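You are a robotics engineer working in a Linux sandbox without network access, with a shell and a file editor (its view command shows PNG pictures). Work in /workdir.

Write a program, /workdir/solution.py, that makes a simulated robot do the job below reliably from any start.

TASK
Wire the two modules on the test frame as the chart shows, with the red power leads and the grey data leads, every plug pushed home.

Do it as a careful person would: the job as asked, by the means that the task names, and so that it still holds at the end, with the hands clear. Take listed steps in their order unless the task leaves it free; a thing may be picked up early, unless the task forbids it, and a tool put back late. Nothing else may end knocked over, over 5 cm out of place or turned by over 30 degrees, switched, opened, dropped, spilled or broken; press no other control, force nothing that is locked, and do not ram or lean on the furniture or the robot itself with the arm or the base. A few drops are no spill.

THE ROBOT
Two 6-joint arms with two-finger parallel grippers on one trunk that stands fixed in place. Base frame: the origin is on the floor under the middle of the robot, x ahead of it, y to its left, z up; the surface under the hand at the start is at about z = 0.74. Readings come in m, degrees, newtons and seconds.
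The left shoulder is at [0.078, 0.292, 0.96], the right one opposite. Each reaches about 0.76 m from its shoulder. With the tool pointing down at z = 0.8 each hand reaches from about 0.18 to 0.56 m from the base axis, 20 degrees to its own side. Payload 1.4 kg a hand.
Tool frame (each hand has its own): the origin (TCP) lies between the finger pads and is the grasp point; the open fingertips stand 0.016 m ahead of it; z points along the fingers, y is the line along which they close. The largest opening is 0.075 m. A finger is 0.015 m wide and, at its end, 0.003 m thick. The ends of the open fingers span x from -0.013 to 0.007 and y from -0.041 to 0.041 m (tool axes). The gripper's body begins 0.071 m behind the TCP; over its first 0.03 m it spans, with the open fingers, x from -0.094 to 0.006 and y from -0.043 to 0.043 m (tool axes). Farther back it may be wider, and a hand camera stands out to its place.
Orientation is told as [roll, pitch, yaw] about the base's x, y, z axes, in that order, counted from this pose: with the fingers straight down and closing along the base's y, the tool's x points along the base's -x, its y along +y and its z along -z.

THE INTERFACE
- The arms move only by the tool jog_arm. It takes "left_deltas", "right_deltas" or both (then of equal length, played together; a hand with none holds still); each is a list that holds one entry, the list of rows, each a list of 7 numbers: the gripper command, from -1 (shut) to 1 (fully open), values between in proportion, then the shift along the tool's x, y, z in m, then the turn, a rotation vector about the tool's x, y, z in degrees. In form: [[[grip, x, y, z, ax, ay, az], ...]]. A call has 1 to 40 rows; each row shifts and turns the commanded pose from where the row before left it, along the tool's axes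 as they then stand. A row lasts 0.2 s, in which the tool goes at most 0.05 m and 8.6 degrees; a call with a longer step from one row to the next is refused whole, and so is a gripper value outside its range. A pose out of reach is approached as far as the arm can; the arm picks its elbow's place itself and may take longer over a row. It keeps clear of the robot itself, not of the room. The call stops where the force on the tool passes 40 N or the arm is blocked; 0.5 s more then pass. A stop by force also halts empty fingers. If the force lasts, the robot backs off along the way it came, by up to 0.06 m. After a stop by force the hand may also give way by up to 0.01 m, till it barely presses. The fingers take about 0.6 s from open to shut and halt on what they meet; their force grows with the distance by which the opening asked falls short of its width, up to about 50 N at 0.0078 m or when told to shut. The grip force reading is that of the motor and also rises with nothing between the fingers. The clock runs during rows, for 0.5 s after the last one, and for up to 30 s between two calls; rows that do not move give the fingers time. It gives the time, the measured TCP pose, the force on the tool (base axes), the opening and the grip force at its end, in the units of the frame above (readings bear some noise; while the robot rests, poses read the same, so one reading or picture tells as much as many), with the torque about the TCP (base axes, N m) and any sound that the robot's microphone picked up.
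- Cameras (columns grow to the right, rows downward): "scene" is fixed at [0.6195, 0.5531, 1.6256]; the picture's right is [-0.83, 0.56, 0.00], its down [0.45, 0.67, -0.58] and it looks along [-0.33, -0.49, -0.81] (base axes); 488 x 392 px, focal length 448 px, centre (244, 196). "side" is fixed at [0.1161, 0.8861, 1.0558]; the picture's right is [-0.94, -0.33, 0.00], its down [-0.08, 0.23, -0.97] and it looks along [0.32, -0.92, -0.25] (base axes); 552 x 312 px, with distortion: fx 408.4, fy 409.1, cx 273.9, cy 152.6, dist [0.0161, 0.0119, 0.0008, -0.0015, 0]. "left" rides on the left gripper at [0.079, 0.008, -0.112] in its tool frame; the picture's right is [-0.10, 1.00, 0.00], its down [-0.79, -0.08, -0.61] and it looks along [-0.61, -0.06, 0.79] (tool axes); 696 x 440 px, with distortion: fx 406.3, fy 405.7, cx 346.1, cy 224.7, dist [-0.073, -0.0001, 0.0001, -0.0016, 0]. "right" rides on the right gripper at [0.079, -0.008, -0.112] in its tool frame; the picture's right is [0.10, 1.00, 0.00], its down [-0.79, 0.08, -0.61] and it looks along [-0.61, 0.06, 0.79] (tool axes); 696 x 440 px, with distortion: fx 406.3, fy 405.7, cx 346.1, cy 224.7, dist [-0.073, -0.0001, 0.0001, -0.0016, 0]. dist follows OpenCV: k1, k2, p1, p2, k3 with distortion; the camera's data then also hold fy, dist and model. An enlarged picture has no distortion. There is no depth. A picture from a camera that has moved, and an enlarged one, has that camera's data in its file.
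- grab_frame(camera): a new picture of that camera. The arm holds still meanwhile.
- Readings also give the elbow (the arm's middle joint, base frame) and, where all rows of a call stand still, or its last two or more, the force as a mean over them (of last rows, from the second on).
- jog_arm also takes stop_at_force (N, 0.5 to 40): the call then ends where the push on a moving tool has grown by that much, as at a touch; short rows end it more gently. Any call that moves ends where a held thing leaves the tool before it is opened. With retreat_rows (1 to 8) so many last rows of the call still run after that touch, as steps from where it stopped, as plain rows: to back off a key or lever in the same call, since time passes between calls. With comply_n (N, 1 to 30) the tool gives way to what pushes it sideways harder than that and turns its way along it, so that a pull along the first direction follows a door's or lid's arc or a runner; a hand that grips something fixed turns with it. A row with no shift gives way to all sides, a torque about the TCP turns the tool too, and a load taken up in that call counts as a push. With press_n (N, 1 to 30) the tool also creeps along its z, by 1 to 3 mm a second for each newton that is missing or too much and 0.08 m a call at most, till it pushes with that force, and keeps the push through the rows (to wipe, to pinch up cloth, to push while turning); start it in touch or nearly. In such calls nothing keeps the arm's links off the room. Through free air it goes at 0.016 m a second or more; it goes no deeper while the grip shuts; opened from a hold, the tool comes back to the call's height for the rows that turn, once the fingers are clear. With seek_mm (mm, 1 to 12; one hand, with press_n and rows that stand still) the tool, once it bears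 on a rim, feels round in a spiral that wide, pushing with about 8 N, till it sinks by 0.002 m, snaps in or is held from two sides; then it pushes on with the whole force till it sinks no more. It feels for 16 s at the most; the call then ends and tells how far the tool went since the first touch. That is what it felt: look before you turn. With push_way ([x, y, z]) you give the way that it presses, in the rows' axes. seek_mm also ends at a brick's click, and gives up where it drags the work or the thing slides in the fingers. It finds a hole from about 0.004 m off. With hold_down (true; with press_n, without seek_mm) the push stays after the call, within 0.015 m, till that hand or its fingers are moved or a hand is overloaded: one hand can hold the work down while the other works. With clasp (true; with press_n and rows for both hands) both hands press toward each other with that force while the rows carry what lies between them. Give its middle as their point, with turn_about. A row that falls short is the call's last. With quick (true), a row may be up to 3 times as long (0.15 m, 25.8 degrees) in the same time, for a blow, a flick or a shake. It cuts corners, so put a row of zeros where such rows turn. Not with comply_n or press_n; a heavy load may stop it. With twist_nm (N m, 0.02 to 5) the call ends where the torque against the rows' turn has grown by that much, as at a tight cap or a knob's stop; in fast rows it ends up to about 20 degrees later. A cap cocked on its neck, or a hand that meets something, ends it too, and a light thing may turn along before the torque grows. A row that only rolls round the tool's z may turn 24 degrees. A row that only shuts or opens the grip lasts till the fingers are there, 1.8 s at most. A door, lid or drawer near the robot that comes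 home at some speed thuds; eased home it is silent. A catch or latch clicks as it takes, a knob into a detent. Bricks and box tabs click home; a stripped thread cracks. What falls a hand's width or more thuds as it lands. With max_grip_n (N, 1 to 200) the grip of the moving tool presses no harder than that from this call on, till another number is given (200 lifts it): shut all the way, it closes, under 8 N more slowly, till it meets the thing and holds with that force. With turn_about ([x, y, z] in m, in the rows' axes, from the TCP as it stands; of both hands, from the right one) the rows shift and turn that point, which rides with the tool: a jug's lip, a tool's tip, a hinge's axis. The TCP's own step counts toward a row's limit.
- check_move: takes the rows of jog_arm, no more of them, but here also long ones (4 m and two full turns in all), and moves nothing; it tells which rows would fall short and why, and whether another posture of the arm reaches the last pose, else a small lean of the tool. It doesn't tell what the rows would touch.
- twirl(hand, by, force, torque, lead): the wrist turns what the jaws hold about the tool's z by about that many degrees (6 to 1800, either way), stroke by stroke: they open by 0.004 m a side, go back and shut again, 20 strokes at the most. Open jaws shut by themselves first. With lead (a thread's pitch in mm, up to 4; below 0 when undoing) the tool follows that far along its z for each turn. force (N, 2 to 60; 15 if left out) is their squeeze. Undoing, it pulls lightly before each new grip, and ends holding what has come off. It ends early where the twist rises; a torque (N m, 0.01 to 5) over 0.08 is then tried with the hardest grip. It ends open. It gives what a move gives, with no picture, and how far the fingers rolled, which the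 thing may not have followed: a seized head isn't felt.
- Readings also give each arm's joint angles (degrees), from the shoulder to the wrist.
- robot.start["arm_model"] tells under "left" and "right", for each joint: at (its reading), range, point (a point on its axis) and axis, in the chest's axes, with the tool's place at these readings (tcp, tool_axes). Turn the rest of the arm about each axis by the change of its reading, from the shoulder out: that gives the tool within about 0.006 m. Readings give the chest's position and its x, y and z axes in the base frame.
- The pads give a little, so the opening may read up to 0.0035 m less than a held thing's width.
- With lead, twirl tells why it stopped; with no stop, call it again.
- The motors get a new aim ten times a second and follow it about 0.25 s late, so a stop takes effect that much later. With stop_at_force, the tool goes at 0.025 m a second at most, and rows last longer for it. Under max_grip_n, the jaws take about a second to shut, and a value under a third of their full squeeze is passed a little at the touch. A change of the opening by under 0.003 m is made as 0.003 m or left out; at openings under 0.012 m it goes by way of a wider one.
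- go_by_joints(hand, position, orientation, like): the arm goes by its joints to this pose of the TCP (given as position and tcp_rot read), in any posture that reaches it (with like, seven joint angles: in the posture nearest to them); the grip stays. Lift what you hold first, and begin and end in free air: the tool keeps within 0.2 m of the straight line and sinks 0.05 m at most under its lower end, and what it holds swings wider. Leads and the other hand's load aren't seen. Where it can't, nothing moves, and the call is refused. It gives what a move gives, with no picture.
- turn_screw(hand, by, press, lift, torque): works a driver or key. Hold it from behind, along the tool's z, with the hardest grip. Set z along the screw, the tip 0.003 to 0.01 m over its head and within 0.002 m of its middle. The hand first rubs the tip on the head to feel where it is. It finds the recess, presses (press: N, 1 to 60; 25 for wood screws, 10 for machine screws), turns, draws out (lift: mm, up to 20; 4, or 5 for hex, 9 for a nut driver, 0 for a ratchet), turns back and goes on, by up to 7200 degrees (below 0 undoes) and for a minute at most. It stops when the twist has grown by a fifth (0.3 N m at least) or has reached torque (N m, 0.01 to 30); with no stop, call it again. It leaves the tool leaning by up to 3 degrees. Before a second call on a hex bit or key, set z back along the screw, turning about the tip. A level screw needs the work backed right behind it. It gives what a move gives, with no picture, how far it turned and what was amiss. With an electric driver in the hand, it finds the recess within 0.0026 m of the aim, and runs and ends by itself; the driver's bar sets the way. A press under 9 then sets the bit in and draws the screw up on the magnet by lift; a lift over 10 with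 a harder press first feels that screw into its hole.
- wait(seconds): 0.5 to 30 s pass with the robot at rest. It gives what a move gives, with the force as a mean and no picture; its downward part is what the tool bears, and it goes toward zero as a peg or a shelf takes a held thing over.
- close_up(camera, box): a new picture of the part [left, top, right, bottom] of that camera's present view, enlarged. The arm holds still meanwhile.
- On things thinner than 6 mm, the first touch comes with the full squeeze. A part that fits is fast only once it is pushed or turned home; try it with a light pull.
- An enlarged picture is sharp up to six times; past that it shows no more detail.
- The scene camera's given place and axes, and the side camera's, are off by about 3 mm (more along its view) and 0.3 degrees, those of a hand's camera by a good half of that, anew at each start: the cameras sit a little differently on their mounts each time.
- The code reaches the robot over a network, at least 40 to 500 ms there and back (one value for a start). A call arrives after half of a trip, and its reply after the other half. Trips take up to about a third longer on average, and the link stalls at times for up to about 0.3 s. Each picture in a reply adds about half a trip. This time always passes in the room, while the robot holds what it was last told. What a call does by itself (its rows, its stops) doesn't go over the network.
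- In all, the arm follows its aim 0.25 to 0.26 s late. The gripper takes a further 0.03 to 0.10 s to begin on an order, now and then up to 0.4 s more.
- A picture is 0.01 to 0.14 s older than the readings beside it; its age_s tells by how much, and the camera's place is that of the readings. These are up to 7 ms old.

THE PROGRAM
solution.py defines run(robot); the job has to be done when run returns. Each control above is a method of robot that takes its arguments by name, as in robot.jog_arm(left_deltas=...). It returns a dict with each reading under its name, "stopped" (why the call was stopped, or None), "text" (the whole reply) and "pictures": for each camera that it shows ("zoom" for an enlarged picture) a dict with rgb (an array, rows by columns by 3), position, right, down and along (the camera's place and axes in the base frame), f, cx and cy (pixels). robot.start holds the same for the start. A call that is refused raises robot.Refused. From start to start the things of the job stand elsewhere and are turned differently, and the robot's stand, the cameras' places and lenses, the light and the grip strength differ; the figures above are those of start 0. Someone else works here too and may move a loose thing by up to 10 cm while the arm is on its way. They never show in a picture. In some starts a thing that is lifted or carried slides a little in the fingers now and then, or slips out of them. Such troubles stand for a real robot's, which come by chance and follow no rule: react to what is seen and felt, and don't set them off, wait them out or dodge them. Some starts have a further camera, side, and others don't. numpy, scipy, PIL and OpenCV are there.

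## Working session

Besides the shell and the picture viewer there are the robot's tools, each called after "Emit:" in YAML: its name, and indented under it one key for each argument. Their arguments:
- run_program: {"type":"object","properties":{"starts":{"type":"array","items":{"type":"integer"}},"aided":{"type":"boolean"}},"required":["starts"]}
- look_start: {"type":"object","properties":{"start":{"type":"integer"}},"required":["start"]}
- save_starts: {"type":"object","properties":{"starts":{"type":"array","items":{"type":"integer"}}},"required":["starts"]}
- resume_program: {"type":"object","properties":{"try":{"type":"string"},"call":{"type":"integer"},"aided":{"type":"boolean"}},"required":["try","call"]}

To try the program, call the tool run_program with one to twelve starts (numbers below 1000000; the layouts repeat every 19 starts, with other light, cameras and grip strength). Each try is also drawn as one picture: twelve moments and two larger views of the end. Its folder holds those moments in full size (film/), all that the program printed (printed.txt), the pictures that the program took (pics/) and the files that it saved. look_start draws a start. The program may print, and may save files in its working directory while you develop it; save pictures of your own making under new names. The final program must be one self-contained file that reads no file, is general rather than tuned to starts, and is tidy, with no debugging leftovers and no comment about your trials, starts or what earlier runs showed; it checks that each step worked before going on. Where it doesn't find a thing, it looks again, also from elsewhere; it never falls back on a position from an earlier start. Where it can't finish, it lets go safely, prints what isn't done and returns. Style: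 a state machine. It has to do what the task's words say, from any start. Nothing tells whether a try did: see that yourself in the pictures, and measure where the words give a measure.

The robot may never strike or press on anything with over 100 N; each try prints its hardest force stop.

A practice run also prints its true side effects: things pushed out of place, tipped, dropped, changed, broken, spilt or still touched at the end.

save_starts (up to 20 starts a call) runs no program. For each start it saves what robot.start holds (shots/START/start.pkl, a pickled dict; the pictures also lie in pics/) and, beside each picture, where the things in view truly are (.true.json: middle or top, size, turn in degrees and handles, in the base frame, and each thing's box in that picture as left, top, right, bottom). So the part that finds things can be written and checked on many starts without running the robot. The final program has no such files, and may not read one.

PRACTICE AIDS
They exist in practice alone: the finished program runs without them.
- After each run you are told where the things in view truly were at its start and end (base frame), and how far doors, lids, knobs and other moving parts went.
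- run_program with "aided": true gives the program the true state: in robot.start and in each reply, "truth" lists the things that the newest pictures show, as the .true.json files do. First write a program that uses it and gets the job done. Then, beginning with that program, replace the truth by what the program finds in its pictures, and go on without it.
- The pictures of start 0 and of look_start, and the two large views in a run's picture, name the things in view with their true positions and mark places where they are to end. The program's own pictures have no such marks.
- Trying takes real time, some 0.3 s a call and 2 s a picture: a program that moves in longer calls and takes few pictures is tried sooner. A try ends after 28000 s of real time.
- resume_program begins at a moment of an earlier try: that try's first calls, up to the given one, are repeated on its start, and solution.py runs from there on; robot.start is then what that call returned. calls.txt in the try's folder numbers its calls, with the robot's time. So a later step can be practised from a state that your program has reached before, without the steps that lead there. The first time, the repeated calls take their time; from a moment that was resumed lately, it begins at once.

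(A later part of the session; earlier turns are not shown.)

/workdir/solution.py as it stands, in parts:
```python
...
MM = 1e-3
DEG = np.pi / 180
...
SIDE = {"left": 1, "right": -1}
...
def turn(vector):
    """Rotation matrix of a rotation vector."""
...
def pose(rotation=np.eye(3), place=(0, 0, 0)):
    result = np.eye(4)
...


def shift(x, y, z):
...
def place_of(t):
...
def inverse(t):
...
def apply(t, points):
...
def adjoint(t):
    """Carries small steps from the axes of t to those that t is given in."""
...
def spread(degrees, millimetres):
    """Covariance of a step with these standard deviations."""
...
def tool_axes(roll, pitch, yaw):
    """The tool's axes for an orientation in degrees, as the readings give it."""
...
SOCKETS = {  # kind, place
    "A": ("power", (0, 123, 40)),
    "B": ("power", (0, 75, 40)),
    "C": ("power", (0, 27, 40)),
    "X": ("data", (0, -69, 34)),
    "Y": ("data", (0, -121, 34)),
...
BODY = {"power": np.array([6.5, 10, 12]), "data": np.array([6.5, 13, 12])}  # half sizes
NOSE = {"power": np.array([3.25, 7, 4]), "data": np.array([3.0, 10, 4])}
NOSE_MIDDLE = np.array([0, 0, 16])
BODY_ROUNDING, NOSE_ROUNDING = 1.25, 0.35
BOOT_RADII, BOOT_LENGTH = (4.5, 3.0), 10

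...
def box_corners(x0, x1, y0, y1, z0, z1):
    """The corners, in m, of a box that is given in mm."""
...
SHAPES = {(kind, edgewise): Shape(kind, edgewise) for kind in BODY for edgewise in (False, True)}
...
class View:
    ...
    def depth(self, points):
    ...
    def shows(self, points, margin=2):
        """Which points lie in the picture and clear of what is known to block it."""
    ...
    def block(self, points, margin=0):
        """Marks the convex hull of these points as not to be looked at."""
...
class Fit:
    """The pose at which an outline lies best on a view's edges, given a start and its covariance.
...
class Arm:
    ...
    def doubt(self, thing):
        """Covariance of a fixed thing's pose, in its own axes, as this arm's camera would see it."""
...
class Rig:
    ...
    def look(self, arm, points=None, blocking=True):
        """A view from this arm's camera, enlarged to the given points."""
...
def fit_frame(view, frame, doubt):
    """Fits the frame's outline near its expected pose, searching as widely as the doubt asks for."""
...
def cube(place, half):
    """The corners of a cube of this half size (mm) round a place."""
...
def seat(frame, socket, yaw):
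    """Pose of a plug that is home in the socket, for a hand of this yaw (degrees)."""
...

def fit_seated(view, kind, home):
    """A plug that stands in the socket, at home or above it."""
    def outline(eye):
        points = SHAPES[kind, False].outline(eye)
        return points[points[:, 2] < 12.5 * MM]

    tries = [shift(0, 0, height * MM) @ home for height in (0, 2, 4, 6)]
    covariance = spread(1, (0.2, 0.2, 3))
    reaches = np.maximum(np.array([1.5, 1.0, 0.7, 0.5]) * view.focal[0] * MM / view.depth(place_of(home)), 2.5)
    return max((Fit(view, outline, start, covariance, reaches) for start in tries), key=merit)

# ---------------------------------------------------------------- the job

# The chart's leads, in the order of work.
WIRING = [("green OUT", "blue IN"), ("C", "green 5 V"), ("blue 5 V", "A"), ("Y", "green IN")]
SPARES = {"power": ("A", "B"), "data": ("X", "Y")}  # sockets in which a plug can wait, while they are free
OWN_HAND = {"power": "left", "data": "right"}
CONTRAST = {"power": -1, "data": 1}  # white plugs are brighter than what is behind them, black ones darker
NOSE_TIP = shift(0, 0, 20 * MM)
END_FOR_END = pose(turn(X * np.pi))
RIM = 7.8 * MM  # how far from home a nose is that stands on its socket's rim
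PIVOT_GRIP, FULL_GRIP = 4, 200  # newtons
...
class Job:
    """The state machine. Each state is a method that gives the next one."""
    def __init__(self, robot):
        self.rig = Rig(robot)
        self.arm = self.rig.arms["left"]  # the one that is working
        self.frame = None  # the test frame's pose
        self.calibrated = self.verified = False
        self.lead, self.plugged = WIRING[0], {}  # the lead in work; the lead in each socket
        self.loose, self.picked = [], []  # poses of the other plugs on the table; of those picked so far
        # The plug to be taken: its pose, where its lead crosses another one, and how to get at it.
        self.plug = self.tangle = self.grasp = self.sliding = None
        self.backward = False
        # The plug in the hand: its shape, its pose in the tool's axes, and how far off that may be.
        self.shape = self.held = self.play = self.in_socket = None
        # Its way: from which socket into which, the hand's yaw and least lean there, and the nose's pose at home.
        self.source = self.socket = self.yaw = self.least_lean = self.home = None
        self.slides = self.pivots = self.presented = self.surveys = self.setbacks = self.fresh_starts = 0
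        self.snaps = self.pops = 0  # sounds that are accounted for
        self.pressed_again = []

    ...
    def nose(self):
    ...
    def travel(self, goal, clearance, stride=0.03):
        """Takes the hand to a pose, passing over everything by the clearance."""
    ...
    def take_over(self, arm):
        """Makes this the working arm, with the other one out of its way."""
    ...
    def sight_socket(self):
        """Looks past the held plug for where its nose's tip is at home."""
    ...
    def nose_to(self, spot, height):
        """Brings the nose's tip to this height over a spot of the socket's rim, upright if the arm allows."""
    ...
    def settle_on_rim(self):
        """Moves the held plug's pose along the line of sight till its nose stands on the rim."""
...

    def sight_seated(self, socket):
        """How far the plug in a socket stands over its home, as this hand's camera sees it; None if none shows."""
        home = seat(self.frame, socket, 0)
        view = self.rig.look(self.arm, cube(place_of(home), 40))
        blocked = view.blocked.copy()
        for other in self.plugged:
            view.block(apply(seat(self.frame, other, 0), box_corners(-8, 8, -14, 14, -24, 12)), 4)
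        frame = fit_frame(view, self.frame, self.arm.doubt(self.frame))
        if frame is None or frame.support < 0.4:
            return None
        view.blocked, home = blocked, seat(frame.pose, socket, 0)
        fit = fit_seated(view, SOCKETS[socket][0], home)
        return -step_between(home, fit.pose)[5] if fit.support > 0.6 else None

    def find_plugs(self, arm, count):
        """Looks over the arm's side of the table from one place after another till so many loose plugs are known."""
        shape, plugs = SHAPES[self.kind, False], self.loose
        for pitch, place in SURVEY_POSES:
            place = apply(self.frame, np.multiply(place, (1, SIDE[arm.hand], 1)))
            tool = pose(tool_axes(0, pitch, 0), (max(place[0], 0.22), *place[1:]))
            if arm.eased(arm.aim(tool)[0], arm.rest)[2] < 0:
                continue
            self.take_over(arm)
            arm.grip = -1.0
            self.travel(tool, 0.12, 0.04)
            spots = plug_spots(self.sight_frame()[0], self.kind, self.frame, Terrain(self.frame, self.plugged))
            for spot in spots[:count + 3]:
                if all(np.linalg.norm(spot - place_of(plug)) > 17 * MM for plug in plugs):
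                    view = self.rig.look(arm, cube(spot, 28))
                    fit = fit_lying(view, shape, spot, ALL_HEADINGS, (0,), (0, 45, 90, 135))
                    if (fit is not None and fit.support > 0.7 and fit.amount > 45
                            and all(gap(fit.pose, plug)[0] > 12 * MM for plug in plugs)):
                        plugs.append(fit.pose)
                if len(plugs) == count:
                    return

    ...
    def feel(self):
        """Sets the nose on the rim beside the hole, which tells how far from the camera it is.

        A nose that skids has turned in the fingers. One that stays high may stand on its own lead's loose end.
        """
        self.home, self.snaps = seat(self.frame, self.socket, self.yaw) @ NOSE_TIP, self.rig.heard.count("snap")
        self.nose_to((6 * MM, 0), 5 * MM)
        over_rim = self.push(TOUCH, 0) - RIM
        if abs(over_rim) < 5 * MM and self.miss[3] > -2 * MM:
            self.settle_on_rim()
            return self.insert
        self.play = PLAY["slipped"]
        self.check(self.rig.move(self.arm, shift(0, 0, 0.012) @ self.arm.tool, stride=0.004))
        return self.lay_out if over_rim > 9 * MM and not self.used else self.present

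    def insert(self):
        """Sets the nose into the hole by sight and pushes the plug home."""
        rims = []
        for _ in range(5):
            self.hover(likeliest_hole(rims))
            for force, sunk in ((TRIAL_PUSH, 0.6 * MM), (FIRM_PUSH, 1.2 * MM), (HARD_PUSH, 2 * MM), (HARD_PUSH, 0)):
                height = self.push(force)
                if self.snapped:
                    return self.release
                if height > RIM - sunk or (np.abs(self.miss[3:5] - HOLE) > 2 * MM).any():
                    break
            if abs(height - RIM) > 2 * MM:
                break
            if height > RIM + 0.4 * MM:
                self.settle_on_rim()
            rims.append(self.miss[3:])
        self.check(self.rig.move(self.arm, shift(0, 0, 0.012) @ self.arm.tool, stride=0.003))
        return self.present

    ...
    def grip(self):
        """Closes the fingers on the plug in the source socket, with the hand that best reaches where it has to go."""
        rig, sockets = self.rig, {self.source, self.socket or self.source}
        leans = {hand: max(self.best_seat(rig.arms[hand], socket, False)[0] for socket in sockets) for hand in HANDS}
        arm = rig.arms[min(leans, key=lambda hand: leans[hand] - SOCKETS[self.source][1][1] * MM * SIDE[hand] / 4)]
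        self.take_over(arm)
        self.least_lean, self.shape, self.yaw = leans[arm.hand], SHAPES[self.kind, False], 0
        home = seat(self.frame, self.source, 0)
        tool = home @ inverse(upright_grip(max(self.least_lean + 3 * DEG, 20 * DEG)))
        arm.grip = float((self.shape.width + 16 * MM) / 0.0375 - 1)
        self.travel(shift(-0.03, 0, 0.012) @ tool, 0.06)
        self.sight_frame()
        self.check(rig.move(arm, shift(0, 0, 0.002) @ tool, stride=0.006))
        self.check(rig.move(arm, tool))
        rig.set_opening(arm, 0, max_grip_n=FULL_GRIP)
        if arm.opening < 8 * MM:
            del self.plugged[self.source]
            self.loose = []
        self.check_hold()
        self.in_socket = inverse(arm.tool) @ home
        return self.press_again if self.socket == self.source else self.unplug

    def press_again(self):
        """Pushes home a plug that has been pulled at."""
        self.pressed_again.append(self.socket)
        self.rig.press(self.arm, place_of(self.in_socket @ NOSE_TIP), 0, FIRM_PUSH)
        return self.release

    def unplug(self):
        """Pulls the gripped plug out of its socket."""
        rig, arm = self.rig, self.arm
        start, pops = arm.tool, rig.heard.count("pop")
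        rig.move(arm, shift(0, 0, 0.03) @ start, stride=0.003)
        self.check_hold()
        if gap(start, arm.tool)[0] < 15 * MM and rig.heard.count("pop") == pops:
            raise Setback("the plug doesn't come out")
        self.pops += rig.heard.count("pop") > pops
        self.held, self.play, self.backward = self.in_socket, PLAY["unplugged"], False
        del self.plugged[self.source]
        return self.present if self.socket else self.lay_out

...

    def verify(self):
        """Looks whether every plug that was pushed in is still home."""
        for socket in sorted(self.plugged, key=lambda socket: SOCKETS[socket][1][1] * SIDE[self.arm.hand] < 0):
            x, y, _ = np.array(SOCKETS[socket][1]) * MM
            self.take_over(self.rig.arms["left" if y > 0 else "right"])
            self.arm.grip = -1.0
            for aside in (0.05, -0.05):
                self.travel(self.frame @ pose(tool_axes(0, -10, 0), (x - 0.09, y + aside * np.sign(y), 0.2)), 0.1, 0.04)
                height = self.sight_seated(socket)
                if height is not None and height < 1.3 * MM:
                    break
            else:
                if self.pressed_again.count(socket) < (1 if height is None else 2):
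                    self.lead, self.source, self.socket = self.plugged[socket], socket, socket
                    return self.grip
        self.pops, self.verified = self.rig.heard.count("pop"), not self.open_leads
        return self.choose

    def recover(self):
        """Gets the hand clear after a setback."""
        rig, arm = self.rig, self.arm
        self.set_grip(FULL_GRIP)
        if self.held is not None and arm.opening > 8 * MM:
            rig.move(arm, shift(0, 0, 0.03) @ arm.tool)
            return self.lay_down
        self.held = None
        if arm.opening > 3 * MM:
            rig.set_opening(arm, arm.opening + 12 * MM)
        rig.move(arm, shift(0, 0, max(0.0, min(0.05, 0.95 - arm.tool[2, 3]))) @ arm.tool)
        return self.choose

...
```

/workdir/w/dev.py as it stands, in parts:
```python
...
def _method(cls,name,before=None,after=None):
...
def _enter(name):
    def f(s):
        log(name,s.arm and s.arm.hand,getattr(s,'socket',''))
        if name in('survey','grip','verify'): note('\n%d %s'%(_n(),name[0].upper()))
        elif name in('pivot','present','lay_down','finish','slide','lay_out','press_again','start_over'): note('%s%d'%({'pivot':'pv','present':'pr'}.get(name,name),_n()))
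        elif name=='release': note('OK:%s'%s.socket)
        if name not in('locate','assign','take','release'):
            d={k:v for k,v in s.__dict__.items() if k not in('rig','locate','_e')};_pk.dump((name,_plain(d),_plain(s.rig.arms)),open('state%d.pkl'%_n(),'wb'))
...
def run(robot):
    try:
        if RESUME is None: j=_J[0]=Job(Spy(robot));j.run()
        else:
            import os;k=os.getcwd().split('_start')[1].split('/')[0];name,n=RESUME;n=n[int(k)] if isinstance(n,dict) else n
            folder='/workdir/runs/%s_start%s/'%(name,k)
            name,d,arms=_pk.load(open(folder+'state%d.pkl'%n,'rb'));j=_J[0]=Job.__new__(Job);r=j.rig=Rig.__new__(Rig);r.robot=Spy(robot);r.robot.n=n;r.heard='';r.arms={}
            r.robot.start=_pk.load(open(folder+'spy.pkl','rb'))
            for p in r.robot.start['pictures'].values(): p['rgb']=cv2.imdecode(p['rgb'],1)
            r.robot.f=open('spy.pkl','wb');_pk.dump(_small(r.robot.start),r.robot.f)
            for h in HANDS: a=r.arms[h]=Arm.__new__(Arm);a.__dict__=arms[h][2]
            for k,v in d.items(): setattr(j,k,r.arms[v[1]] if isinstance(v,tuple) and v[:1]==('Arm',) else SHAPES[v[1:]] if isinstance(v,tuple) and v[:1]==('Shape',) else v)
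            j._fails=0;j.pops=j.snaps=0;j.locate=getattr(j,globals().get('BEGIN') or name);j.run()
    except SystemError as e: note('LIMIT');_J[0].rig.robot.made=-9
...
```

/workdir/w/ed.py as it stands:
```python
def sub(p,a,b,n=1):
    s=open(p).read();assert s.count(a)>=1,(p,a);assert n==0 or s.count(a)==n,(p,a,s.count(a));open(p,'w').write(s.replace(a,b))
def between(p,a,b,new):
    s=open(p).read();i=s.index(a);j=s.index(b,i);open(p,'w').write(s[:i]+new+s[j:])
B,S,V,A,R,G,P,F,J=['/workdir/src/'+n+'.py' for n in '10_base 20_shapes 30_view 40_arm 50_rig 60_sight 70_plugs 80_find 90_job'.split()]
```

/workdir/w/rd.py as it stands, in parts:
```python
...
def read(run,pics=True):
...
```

View /workdir/w/a.png

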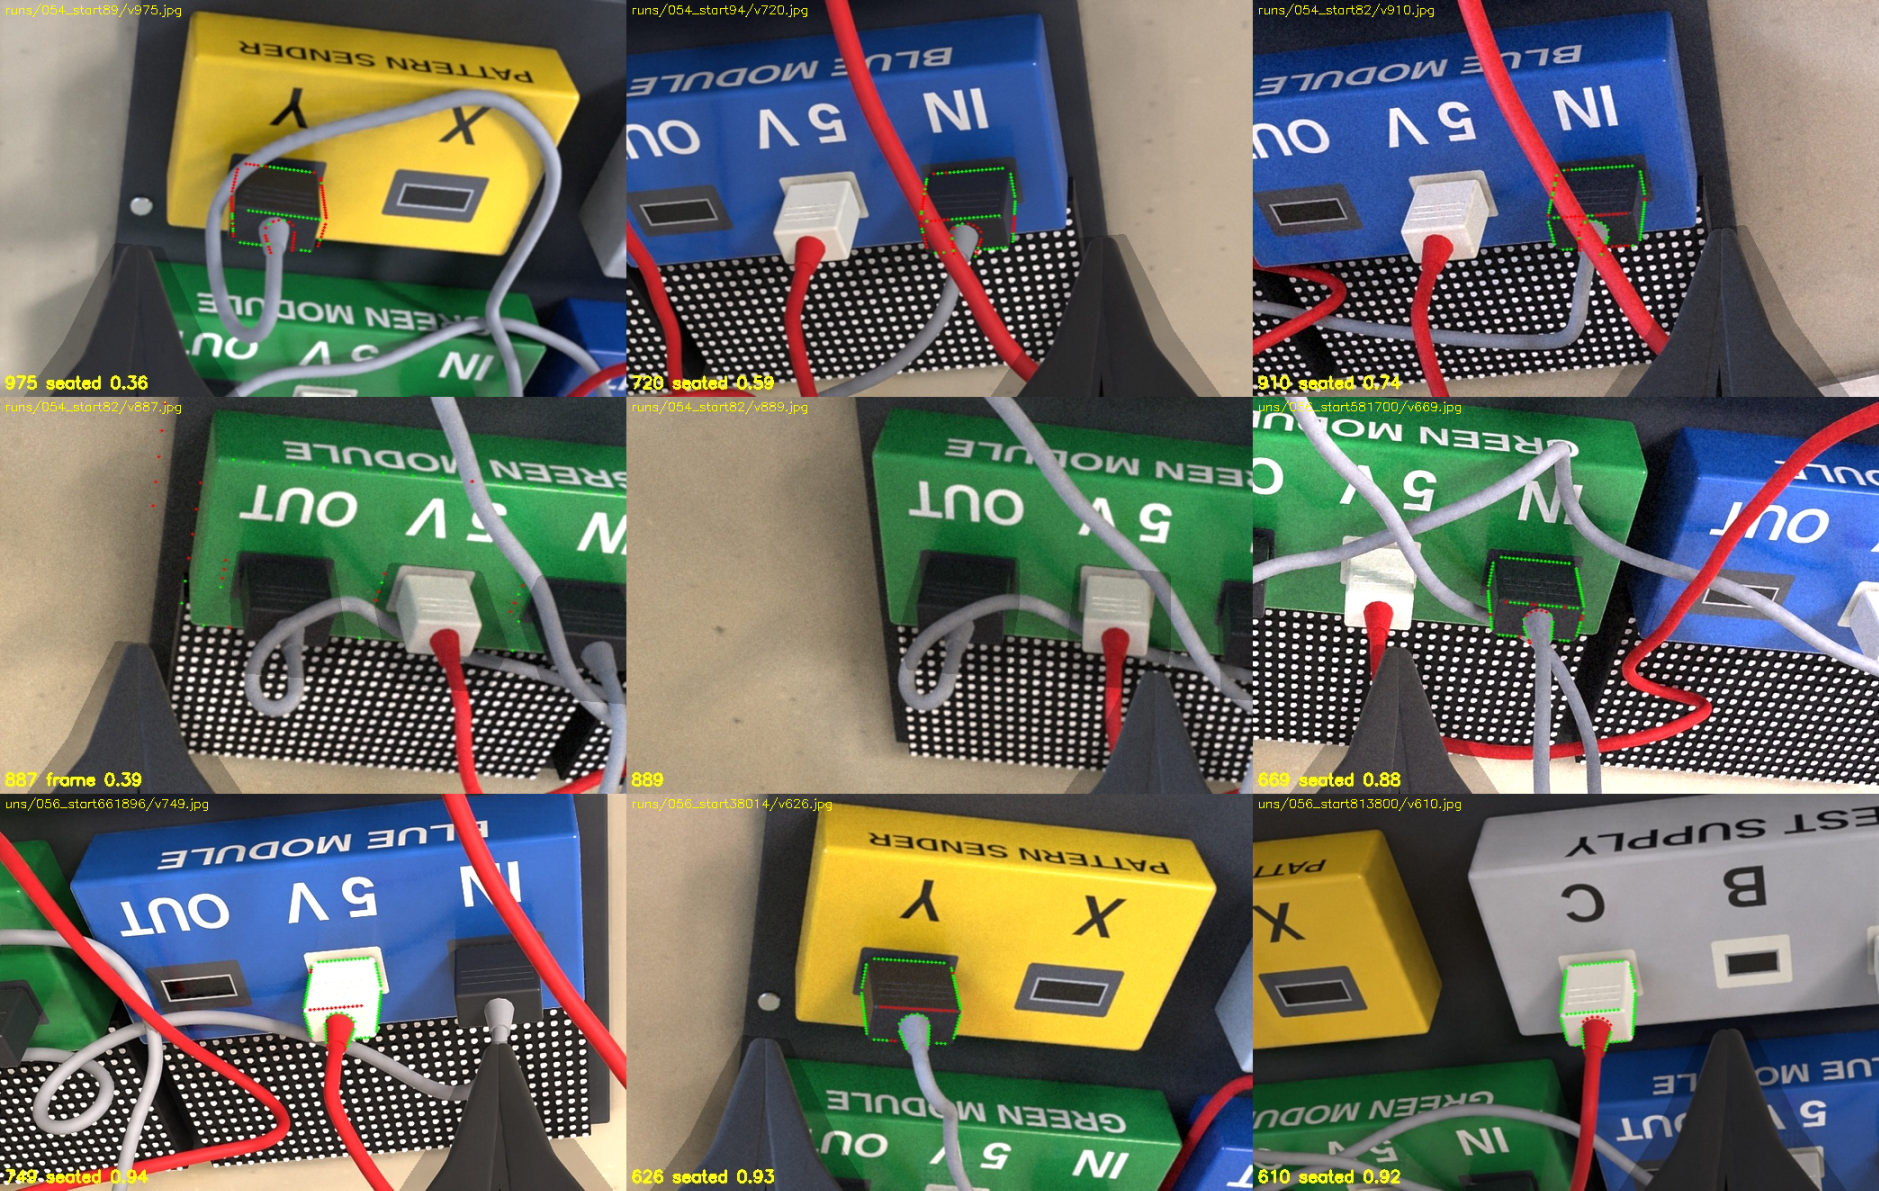

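```bash
cd /workdir; cat > w/e61.py <<'EOF'
import sys; sys.path.insert(0,'/workdir/w')
from ed import *
s=open(F).read();open(F,'w').write(s[:s.index('def fit_seated')]+'''def fit_seated(view, kind, home):
    """A plug that stands in the socket: at home, above it, or cocked about its nose."""
    def outline(eye):
        points = SHAPES[kind, False].outline(eye)
        return points[points[:, 2] < 12.5 * MM]

    tips = [shift(0, 0, -height * MM) for height in (0, 2, 5)]
    tips += [pose(turn(axis * angle * DEG), -2 * MM * Z) for axis in (X, Y) for angle in (-6, 6)]
    covariance = adjoint(NOSE_TIP) @ spread((4, 4, 1), (0.2, 0.2, 3)) @ adjoint(NOSE_TIP).T
    reaches = np.maximum(np.array([1.5, 1.0, 0.7, 0.5]) * view.focal[0] * MM / view.depth(place_of(home)), 2.5)
    return max((Fit(view, outline, home @ NOSE_TIP @ tip @ inverse(NOSE_TIP), covariance, reaches) for tip in tips),
               key=merit)


def widest_gap(kind, home, plug):
    """The greatest height of a plug's shoulders over the socket's rim."""
    x, y, z = BODY[kind]
    return z * MM - apply(inverse(home) @ plug, box_corners(-x, x, -y, y, z, z))[:, 2].min()


''')
sub(J,'NOSE_TIP = shift(0, 0, 20 * MM)\n','')
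sub(S,'NOSE_MIDDLE = np.array([0, 0, 16])\n','NOSE_MIDDLE = np.array([0, 0, 16])\nNOSE_TIP = shift(0, 0, 20 * MM)\n')
between(J,'    def sight_seated','    def find_plugs','''    def sight_seated(self, socket):
        """The widest gap under the plug in a socket, as this hand's camera sees it; None if no plug shows."""
        kind, home = SOCKETS[socket][0], seat(self.frame, socket, 0)
        view = self.rig.look(self.arm, cube(place_of(home), 60))
        blocked = view.blocked.copy()
        for other in self.plugged:
            view.block(apply(seat(self.frame, other, 0), box_corners(-8, 8, -14, 14, -24, 12)), 4)
        frame = fit_frame(view, self.frame, self.arm.doubt(self.frame))
        if frame is not None and frame.support > 0.4:
            home = seat(frame.pose, socket, 0)
        view.blocked = blocked
        fit = fit_seated(view, kind, home)
        return widest_gap(kind, home, fit.pose) if fit.support > 0.65 else None

''')
between(J,'    def verify','    def recover','''    def verify(self):
        """Looks whether every plug is home; one that isn't, or that sits on a cable, is plugged in anew."""
        for socket in sorted(self.plugged, key=lambda socket: SOCKETS[socket][1][1] * SIDE[self.arm.hand] < 0):
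            x, y, _ = np.array(SOCKETS[socket][1]) * MM
            self.take_over(self.rig.arms["left" if y > 0 else "right"])
            self.arm.grip, gaps = -1.0, []
            for back, aside in ((0.09, 0.05), (0.09, -0.05), (0.12, 0)):
                self.travel(self.frame @ pose(tool_axes(0, -10, 0), (x - back, y + aside * np.sign(y), 0.2)), 0.1, 0.04)
                gaps += [each for each in [self.sight_seated(socket)] if each is not None]
                if gaps and np.mean(gaps) < 0.9 * MM:
                    break
            if not (gaps and np.mean(gaps) < 1.3 * MM) and self.reseated.count(socket) < (3 if gaps else 1):
                self.reseated.append(socket)
                self.lead, self.source, self.socket = self.plugged[socket], socket, socket
                return self.grip
        self.pops, self.verified = self.rig.heard.count("pop"), not self.open_leads
        return self.choose

''')
between(J,'    def press_again','    def unplug','')
sub(J,'''        self.in_socket = inverse(arm.tool) @ home
        return self.press_again if self.socket == self.source else self.unplug
''','''        self.in_socket = inverse(arm.tool) @ home
        return self.unplug
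''')
sub(J,'self.pressed_again = []','self.reseated = []  # the sockets whose plugs had to be plugged in anew')
sub(J,'''            self.settle_on_rim()
            return self.insert
''','''            self.settle_on_rim()
            return self.brush if self.socket in self.reseated else self.insert
''')
sub(J,'    def insert(self):','''    def brush(self):
        """Takes the nose round the hole, just over the rim, to push cables out of the plug's way."""
        reach = (7 + 3 * self.reseated.count(self.socket)) * MM
        for corner in ((1, 0), (1, 1), (-1, 1), (-1, -1), (1, -1), (1, 0)):
            self.nose_to(np.multiply(corner, reach), 1 * MM)
        return self.insert

    def insert(self):''')
D='/workdir/w/dev.py'
sub(D,"'press_again','start_over')","'brush','start_over')")
sub(D,"j=_J[0]=Job.__new__(Job);","j=_J[0]=Job.__new__(Job);j.reseated=[];j.picked=[];")
EOF
python3 w/e61.py; cat > w/x1.py <<'EOF'
LIMIT=220
_method(Job,'nose_to',after=lambda s,r,spot,h:h==1*MM and (s.sight_socket(),))
EOF
EXTRA=w/x1.py w/b 056 585; tail -3 solution.py; ls runs/056_start813800/state585.pkl runs/056_start861640/state988.pkl runs/056_start581700/state641.pkl
```

```text
LIMIT=220
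_method(Job,'nose_to',after=lambda s,r,spot,h:h==1*MM and (s.sight_socket(),))
RESUME=('056',585)
runs/056_start581700/state641.pkl
runs/056_start813800/state585.pkl
runs/056_start861640/state988.pkl
```

Emit:
resume_program:
  try: "056_start813800"
  call: 585

```text
start 813800: the program ran to its end; ended at 1085 s after 82 calls; force stops 1, the hardest at 42 N; side effects: none; picture: runs/057_start813800/film.png
truly, at the start (base frame, m): red power lead middle [0.379, 0.304, 0.743]; power plug middle [0.299, 0.387, 0.746], turned -126.0 degrees; power plug middle [0.274, 0.353, 0.746], turned -126.0 degrees; red power lead middle [0.37, 0.237, 0.747]; power plug middle [0.275, 0.292, 0.746], turned -119.0 degrees; power plug middle [0.254, 0.256, 0.746], turned -119.0 degrees; grey data lead middle [0.479, -0.168, 0.745]; data plug middle [0.363, -0.165, 0.746], turned -77.0 degrees; data plug middle [0.372, -0.206, 0.746], turned -77.0 degrees; grey data lead middle [0.449, -0.222, 0.743]; data plug middle [0.346, -0.274, 0.746], turned -53.0 degrees; data plug middle [0.371, -0.308, 0.746], turned -53.0 degrees
truly, at the end (base frame, m): red power lead middle [0.453, 0.179, 0.884]; power plug middle [0.372, 0.163, 0.793], turned -90.0 degrees; power plug middle [0.472, 0.122, 0.789], turned -90.0 degrees; red power lead middle [0.473, 0.03, 0.804]; power plug middle [0.472, -0.042, 0.789], turned -89.0 degrees; power plug middle [0.373, 0.067, 0.793], turned -90.0 degrees; grey data lead middle [0.457, 0.019, 0.804]; data plug middle [0.472, -0.09, 0.789], turned -91.0 degrees; data plug middle [0.472, 0.17, 0.789], turned -91.0 degrees; grey data lead middle [0.471, -0.01, 0.821]; data plug middle [0.373, -0.081, 0.787], turned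 -90.0 degrees; data plug middle [0.472, 0.006, 0.789], turned -91.0 degrees; relay middle [0.355, 0.545, 0.752], turned -89.0 degrees; hub board middle [0.435, 0.625, 0.75], turned -87.0 degrees
All leads are plugged in.
```

```bash
cd /workdir; D=runs/057_start813800; FULL=1 w/s 057; grep -v "frame \[" $D/log.txt | cut -c1-150 | sed -n 8,60p; ls $D/v*
```

```text
== 057_start813800
585 V green OUT=0.3| green 5 V=0.0| Y=0.6| green IN=3.0| green IN=2.8| green IN=1.7|
597 G <pop> pr604 H17(-5,11) f7.5| brush615 (-1.4,-0.1) t-0.8,-0.1,4.3| F1.8| * H-0.0| OK:green IN
644 V blue IN=None| blue IN=-0.4| C=0.6| blue 5 V=-0.1| A=0.3| green OUT=0.9| green 5 V=0.1| Y=0.9| Y=0.6| green IN=0.8| finish665 END666
[593]   seated fit [ 5.7 -0.5  0.4  0.1  1.8 -1.6] 0.91
[593]   seated green IN 0.003021532518034685
[595]   seated fit [ 4.9 -0.3  0.2  0.1  1.7 -1.6] 0.94
[595]   seated green IN 0.0028437803921115314
[597]   seated fit [ 4.  -5.4  0.   1.7  1.2 -0.1] 0.87
[597]   seated green IN 0.0016833149284705001
[597] grip right green IN
[603] unplug left green IN
[604]   jog  [-0.1 -0.5 -1.4] 25.3 pop 
[604] present left green IN
[611]   plug [ 99.3 -32.1  75.2] [-19.3  87.2 160.9] 0.69 53 0.3s 
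[611]   held lean 17.0 [-5.2  0.1 10.6] open 25.3
[611]   plug [ 99.5 -32.1  75. ] [-19.5  87.4 160.6] 0.70 54 0.4s 
[611]   held lean 17.2 [-5.4  0.1 10.9] open 25.3
[611] feel left green IN
[613]   jog  [ 1.6 -0.5 13.3] 25.3  
[615]   miss [ 0.3 -0.3  0.2  5.3 -0.3 -7.5] [ 1.4 -2.1  2. ] true h 
[615] brush left green IN
[617]   miss [ 0.4 -0.7 -0.4  6.  -0.3 -7.9] [ 4.8 -3.4  2.6] true h 
[619]   miss [ 0.8 -0.3  0.4 10.4  4.6 -7.9] [ 4.6 -4.6  0.8] true h 
[621]   miss [-1.1  1.6  0.4 -3.3 14.9 -8.3] [-4.6  2.4  0.8] true h 
[623]   miss [ -0.9   0.2  -0.4 -11.8  -3.6  -8.1] [-7.6  7.1  0.5] true h 
[625]   miss [-0.6 -1.6 -0.4  2.7 -9.5 -8.1] [ 4.  -3.5  0.9] true h 
[627]   miss [ 1.2  0.8  0.4 14.9 -6.  -8. ] [ 1.8 -2.2 -0.8] true h 
[627] insert left green IN
[631]   miss [ 0.1 -0.1 -0.2 -0.3  0.8 -9.2] [-0.5  0.8  0.3] true h 
[633]   miss [  0.2  -0.3  -0.2  -1.4  -0.1 -10.4] [-2.7  1.8  1.1] true h 
[634]   jog  [-4.   2.5 11.4] 25.1  
[636]   miss [-0.2 -0.2  0.1 -0.8 -0.1 -4.3] [-5.   3.5  4.3] true h 
[637]   jog  [ 0.  -0.2 27.5] 25.1  
[638]   jog  [ 0.  -1.1 15. ] 25.1  
[639]   miss [-0.   0.5  0.2 -0.7  0.  -1.8] [ 0.  -1.1 15. ] true h 
[640]   jog  [-0.6  0.2 15.3] 25.1 snap stopped in row 12 (left hand): the force on the tool passed its limit at 42 N (the readings are from after the
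[641]   miss [ 0.1  0.6  0.4 -0.7 -0.   0. ] [-0.6  0.2 15.3] true h 
[641] release left green IN
[644] choose left green IN
[644] verify left green IN
[646]   seated fit [-1.   1.6  0.4 -0.5 -0.4  0.7] 0.62
[646]   seated blue IN None
[648]   seated fit [-0.7  2.1 -0.  -0.7 -0.3  0.8] 0.75
[648]   seated blue IN -0.0004152687580905798
[650]   seated fit [-0.2  4.3 -0.1 -1.3 -0.  -0. ] 0.99
[650]   seated C 0.0005736078300591432
[652]   seated fit [-0.2  0.7 -0.4 -0.3  0.   0.2] 0.99
[652]   seated blue 5 V -8.003539419049882e-05
[654]   seated fit [-0.1  2.7  0.  -0.9 -0.1  0. ] 0.99
[654]   seated A 0.00030289227659915235
[657]   seated fit [ 0.7  0.2  0.2 -0.1  0.3 -0.7] 0.84
[657]   seated green OUT 0.0008908317679569705
[659]   seated fit [ 0.2  1.2 -0.2 -0.4  0.3  0.1] 0.98
[659]   seated green 5 V 7.227026404207915e-05
[661]   seated fit [ 0.2  1.4 -0.4 -0.5  0.1 -0.7] 0.95
[661]   seated Y 0.0009025341115514712
runs/057_start813800/v587.jpg
runs/057_start813800/v589.jpg
runs/057_start813800/v591.jpg
runs/057_start813800/v593.jpg
runs/057_start813800/v595.jpg
runs/057_start813800/v597.jpg
runs/057_start813800/v600.jpg
runs/057_start813800/v606.jpg
runs/057_start813800/v611.jpg
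runs/057_start813800/v615.jpg
runs/057_start813800/v617.jpg
runs/057_start813800/v619.jpg
runs/057_start813800/v621.jpg
runs/057_start813800/v623.jpg
runs/057_start813800/v625.jpg
runs/057_start813800/v627.jpg
runs/057_start813800/v631.jpg
runs/057_start813800/v633.jpg
runs/057_start813800/v636.jpg
runs/057_start813800/v639.jpg
runs/057_start813800/v641.jpg
runs/057_start813800/v646.jpg
runs/057_start813800/v648.jpg
runs/057_start813800/v650.jpg
runs/057_start813800/v652.jpg
runs/057_start813800/v654.jpg
runs/057_start813800/v657.jpg
runs/057_start813800/v659.jpg
runs/057_start813800/v661.jpg
runs/057_start813800/v663.jpg
runs/057_start813800/v665.jpg
runs/057_start813800/v667s.jpg
```

```bash
cd /workdir; D=runs/057_start813800; w/m 3 0.9 $D/v615.jpg $D/v619.jpg $D/v621.jpg $D/v623.jpg $D/v625.jpg $D/v627.jpg $D/v641.jpg $D/v665.jpg $D/v657.jpg
```

```text
(no output)
```

View /workdir/w/a.png

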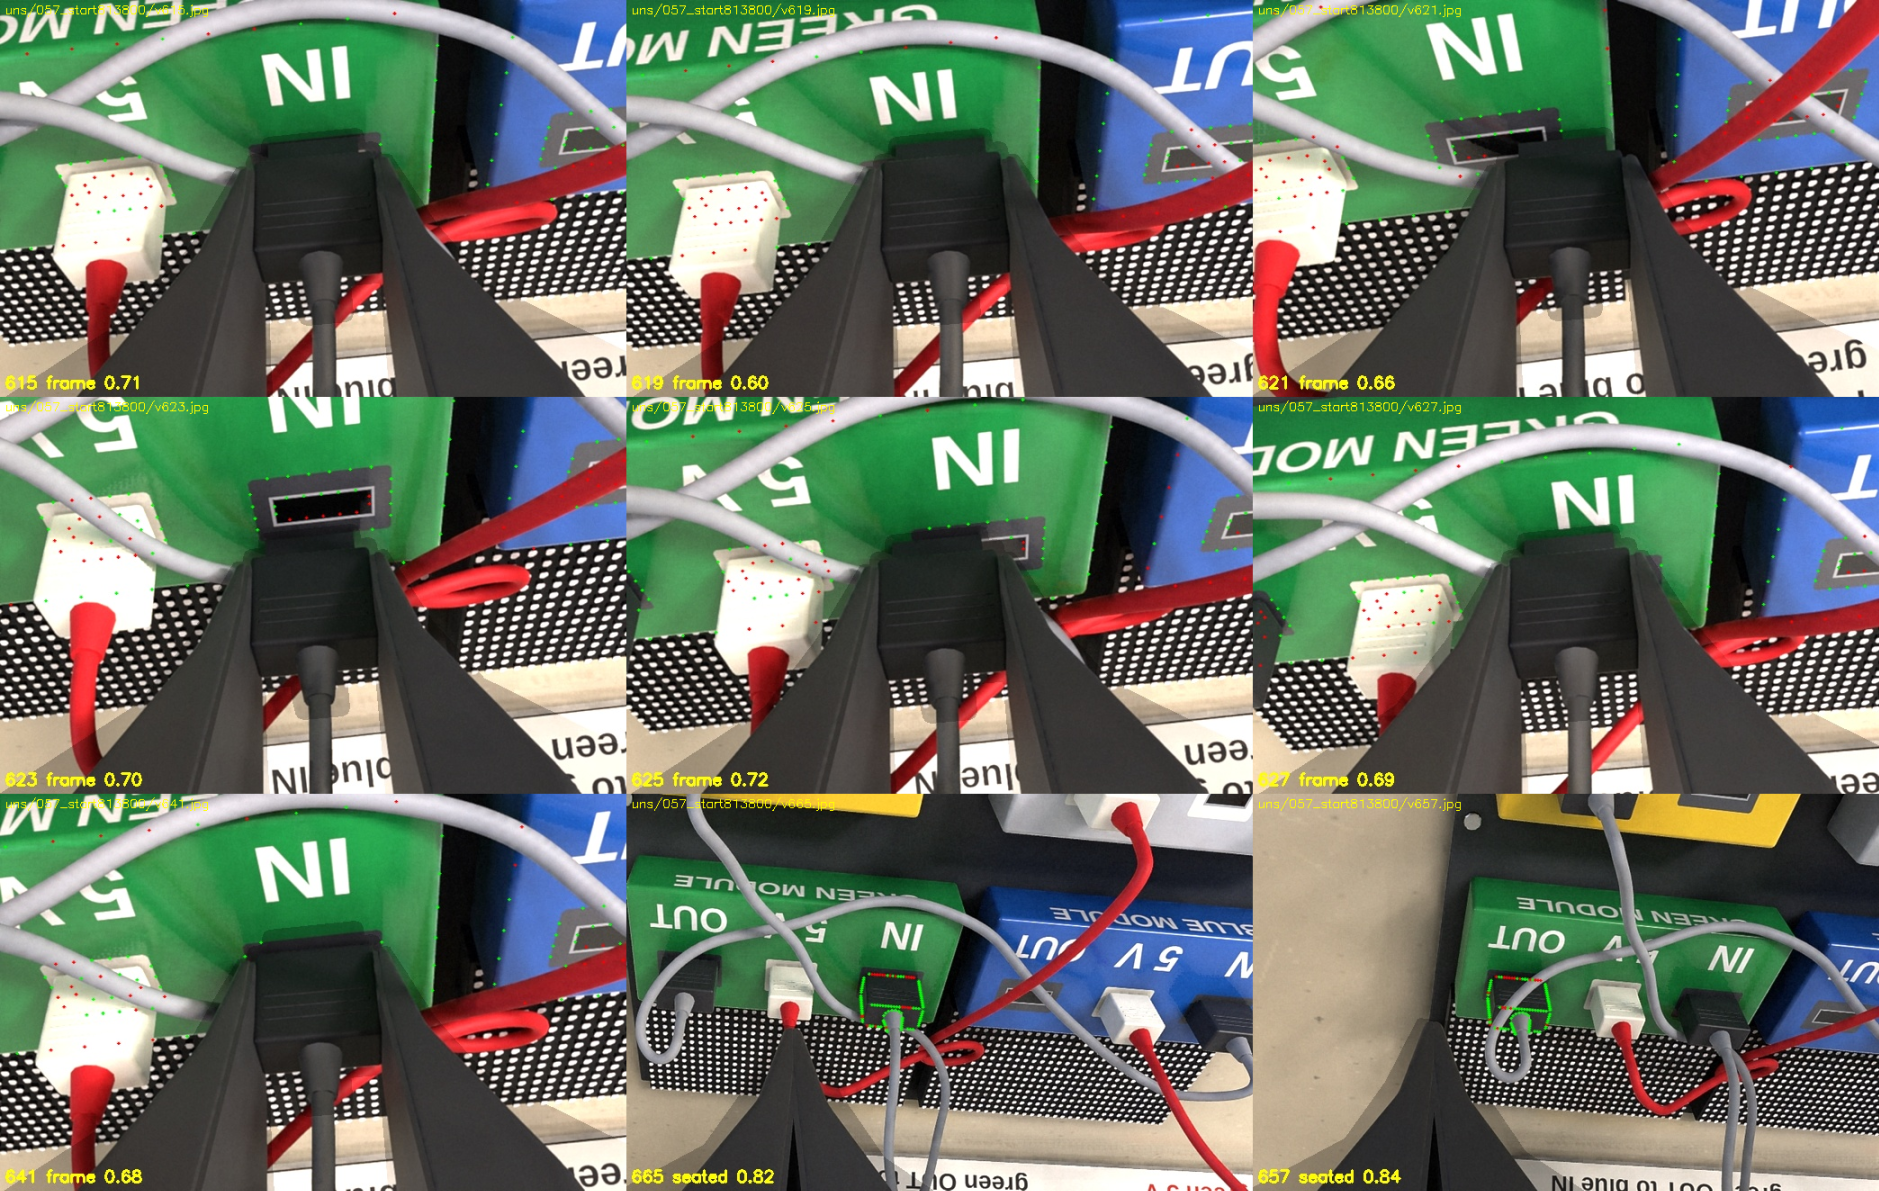

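```bash
cd /workdir; python3 - <<'EOF'
import sys; sys.path.insert(0,'/workdir/w')
from ed import *
sub(J,'''        blocked = view.blocked.copy()
        for other in self.plugged:''','''        for other in self.plugged:''')
sub(J,'''        view.blocked = blocked
        fit = fit_seated(view, kind, home)
''','''        fit = fit_seated(self.rig.look(self.arm, cube(place_of(home), 25)), kind, home)
''')
EOF
EXTRA=w/x1.py w/b 056 988
```

```text
(no output)
```

Emit:
resume_program:
  try: "056_start861640"
  call: 988

```text
start 861640: the program ran to its end; ended at 1648 s after 1 calls; force stops 0; side effects: none; picture: runs/058_start861640/film.png
truly, at the start (base frame, m): red power lead middle [0.353, 0.358, 0.743]; power plug middle [0.239, 0.335, 0.746], turned -68.0 degrees; power plug middle [0.255, 0.296, 0.746], turned -68.0 degrees; red power lead middle [0.283, 0.173, 0.745]; power plug middle [0.218, 0.141, 0.746], turned -111.0 degrees; power plug middle [0.203, 0.101, 0.746], turned -111.0 degrees; grey data lead middle [0.363, -0.203, 0.743]; data plug middle [0.244, -0.204, 0.746], turned -65.0 degrees; data plug middle [0.262, -0.242, 0.746], turned -65.0 degrees; grey data lead middle [0.481, -0.403, 0.743]; data plug middle [0.383, -0.341, 0.746], turned -112.0 degrees; data plug middle [0.368, -0.38, 0.746], turned -112.0 degrees; wiring chart middle [0.676, 0.027, 0.873], turned -84.0 degrees; relay middle [0.305, 0.495, 0.752], turned -89.0 degrees
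truly, at the end (base frame, m): red power lead middle [0.415, 0.135, 0.849]; power plug middle [0.421, 0.074, 0.792], turned -90.0 degrees; power plug middle [0.323, 0.113, 0.793], turned -91.0 degrees; red power lead middle [0.424, -0.007, 0.791]; power plug middle [0.323, 0.017, 0.793], turned -90.0 degrees; power plug middle [0.422, -0.092, 0.789], turned 90.0 degrees; grey data lead middle [0.472, -0.015, 0.793]; data plug middle [0.422, 0.12, 0.789], turned -89.0 degrees; data plug middle [0.422, -0.14, 0.789], turned -89.0 degrees; grey data lead middle [0.408, -0.048, 0.805]; data plug middle [0.322, -0.131, 0.787], turned -89.0 degrees; data plug middle [0.422, -0.044, 0.789], turned -90.0 degrees; wiring chart middle [0.676, 0.027, 0.873], turned -84.0 degrees
Traceback (most recent call last):
  File "solution.py", line 2022, in run
    for k,v in d.items(): setattr(j,k,r.arms[v[1]] if isinstance(v,tuple) and v[:1]==('Arm',) else SHAPES[v[1:]] if isinstance(v,tuple) and v[:1]==('Shape',) else v)
                                                                              ^^^^^^^^^^^^^^^
ValueError: The truth value of an array with more than one element is ambiguous. Use a.any() or a.all()
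```

```bash
cd /workdir; FULL=1 w/s 058; EXTRA=w/x1.py w/b 056 641
```

```text
== 058_start861640 CRASH END988
```

Emit:
resume_program:
  try: "056_start581700"
  call: 641

```text
start 581700: the program ran to its end; ended at 1006 s after 1 calls; force stops 0; side effects: none; picture: runs/059_start581700/film.png
truly, at the start (base frame, m): red power lead middle [0.381, 0.318, 0.743]; power plug middle [0.298, 0.273, 0.746], turned -82.0 degrees; power plug middle [0.303, 0.231, 0.746], turned -82.0 degrees; red power lead middle [0.497, 0.245, 0.743]; power plug middle [0.397, 0.297, 0.746], turned -115.0 degrees; power plug middle [0.38, 0.259, 0.746], turned -115.0 degrees; grey data lead middle [0.398, -0.142, 0.744]; data plug middle [0.292, -0.103, 0.746], turned -60.0 degrees; data plug middle [0.313, -0.14, 0.746], turned -60.0 degrees; grey data lead middle [0.515, -0.253, 0.743]; data plug middle [0.4, -0.268, 0.746], turned -72.0 degrees; data plug middle [0.413, -0.308, 0.746], turned -72.0 degrees
truly, at the end (base frame, m): red power lead middle [0.492, 0.212, 0.82]; power plug middle [0.422, 0.163, 0.793], turned -91.0 degrees; power plug middle [0.522, 0.122, 0.789], turned -89.0 degrees; red power lead middle [0.52, 0.036, 0.799]; power plug middle [0.522, -0.042, 0.789], turned -89.0 degrees; power plug middle [0.422, 0.067, 0.793], turned -90.0 degrees; grey data lead middle [0.515, 0.021, 0.8]; data plug middle [0.522, 0.17, 0.789], turned -91.0 degrees; data plug middle [0.522, -0.089, 0.79], turned -91.0 degrees; grey data lead middle [0.514, -0.01, 0.821]; data plug middle [0.422, -0.081, 0.787], turned -89.0 degrees; data plug middle [0.521, 0.007, 0.79], turned -90.0 degrees; wiring chart middle [0.789, 0.068, 0.873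], turned -86.0 degrees; fuse middle [0.325, 0.595, 0.752], turned -87.0 degrees; relay middle [0.405, 0.545, 0.752], turned -89.0 degrees; fuse middle [0.325, 0.65, 0.752], turned -91.0 degrees
Traceback (most recent call last):
  File "solution.py", line 2022, in run
    for k,v in d.items(): setattr(j,k,r.arms[v[1]] if isinstance(v,tuple) and v[:1]==('Arm',) else SHAPES[v[1:]] if isinstance(v,tuple) and v[:1]==('Shape',) else v)
                                                                              ^^^^^^^^^^^^^^^
ValueError: The truth value of an array with more than one element is ambiguous. Use a.any() or a.all()
```

```bash
cd /workdir; FULL=1 w/s 059
```

```text
== 059_start581700 CRASH END641
```

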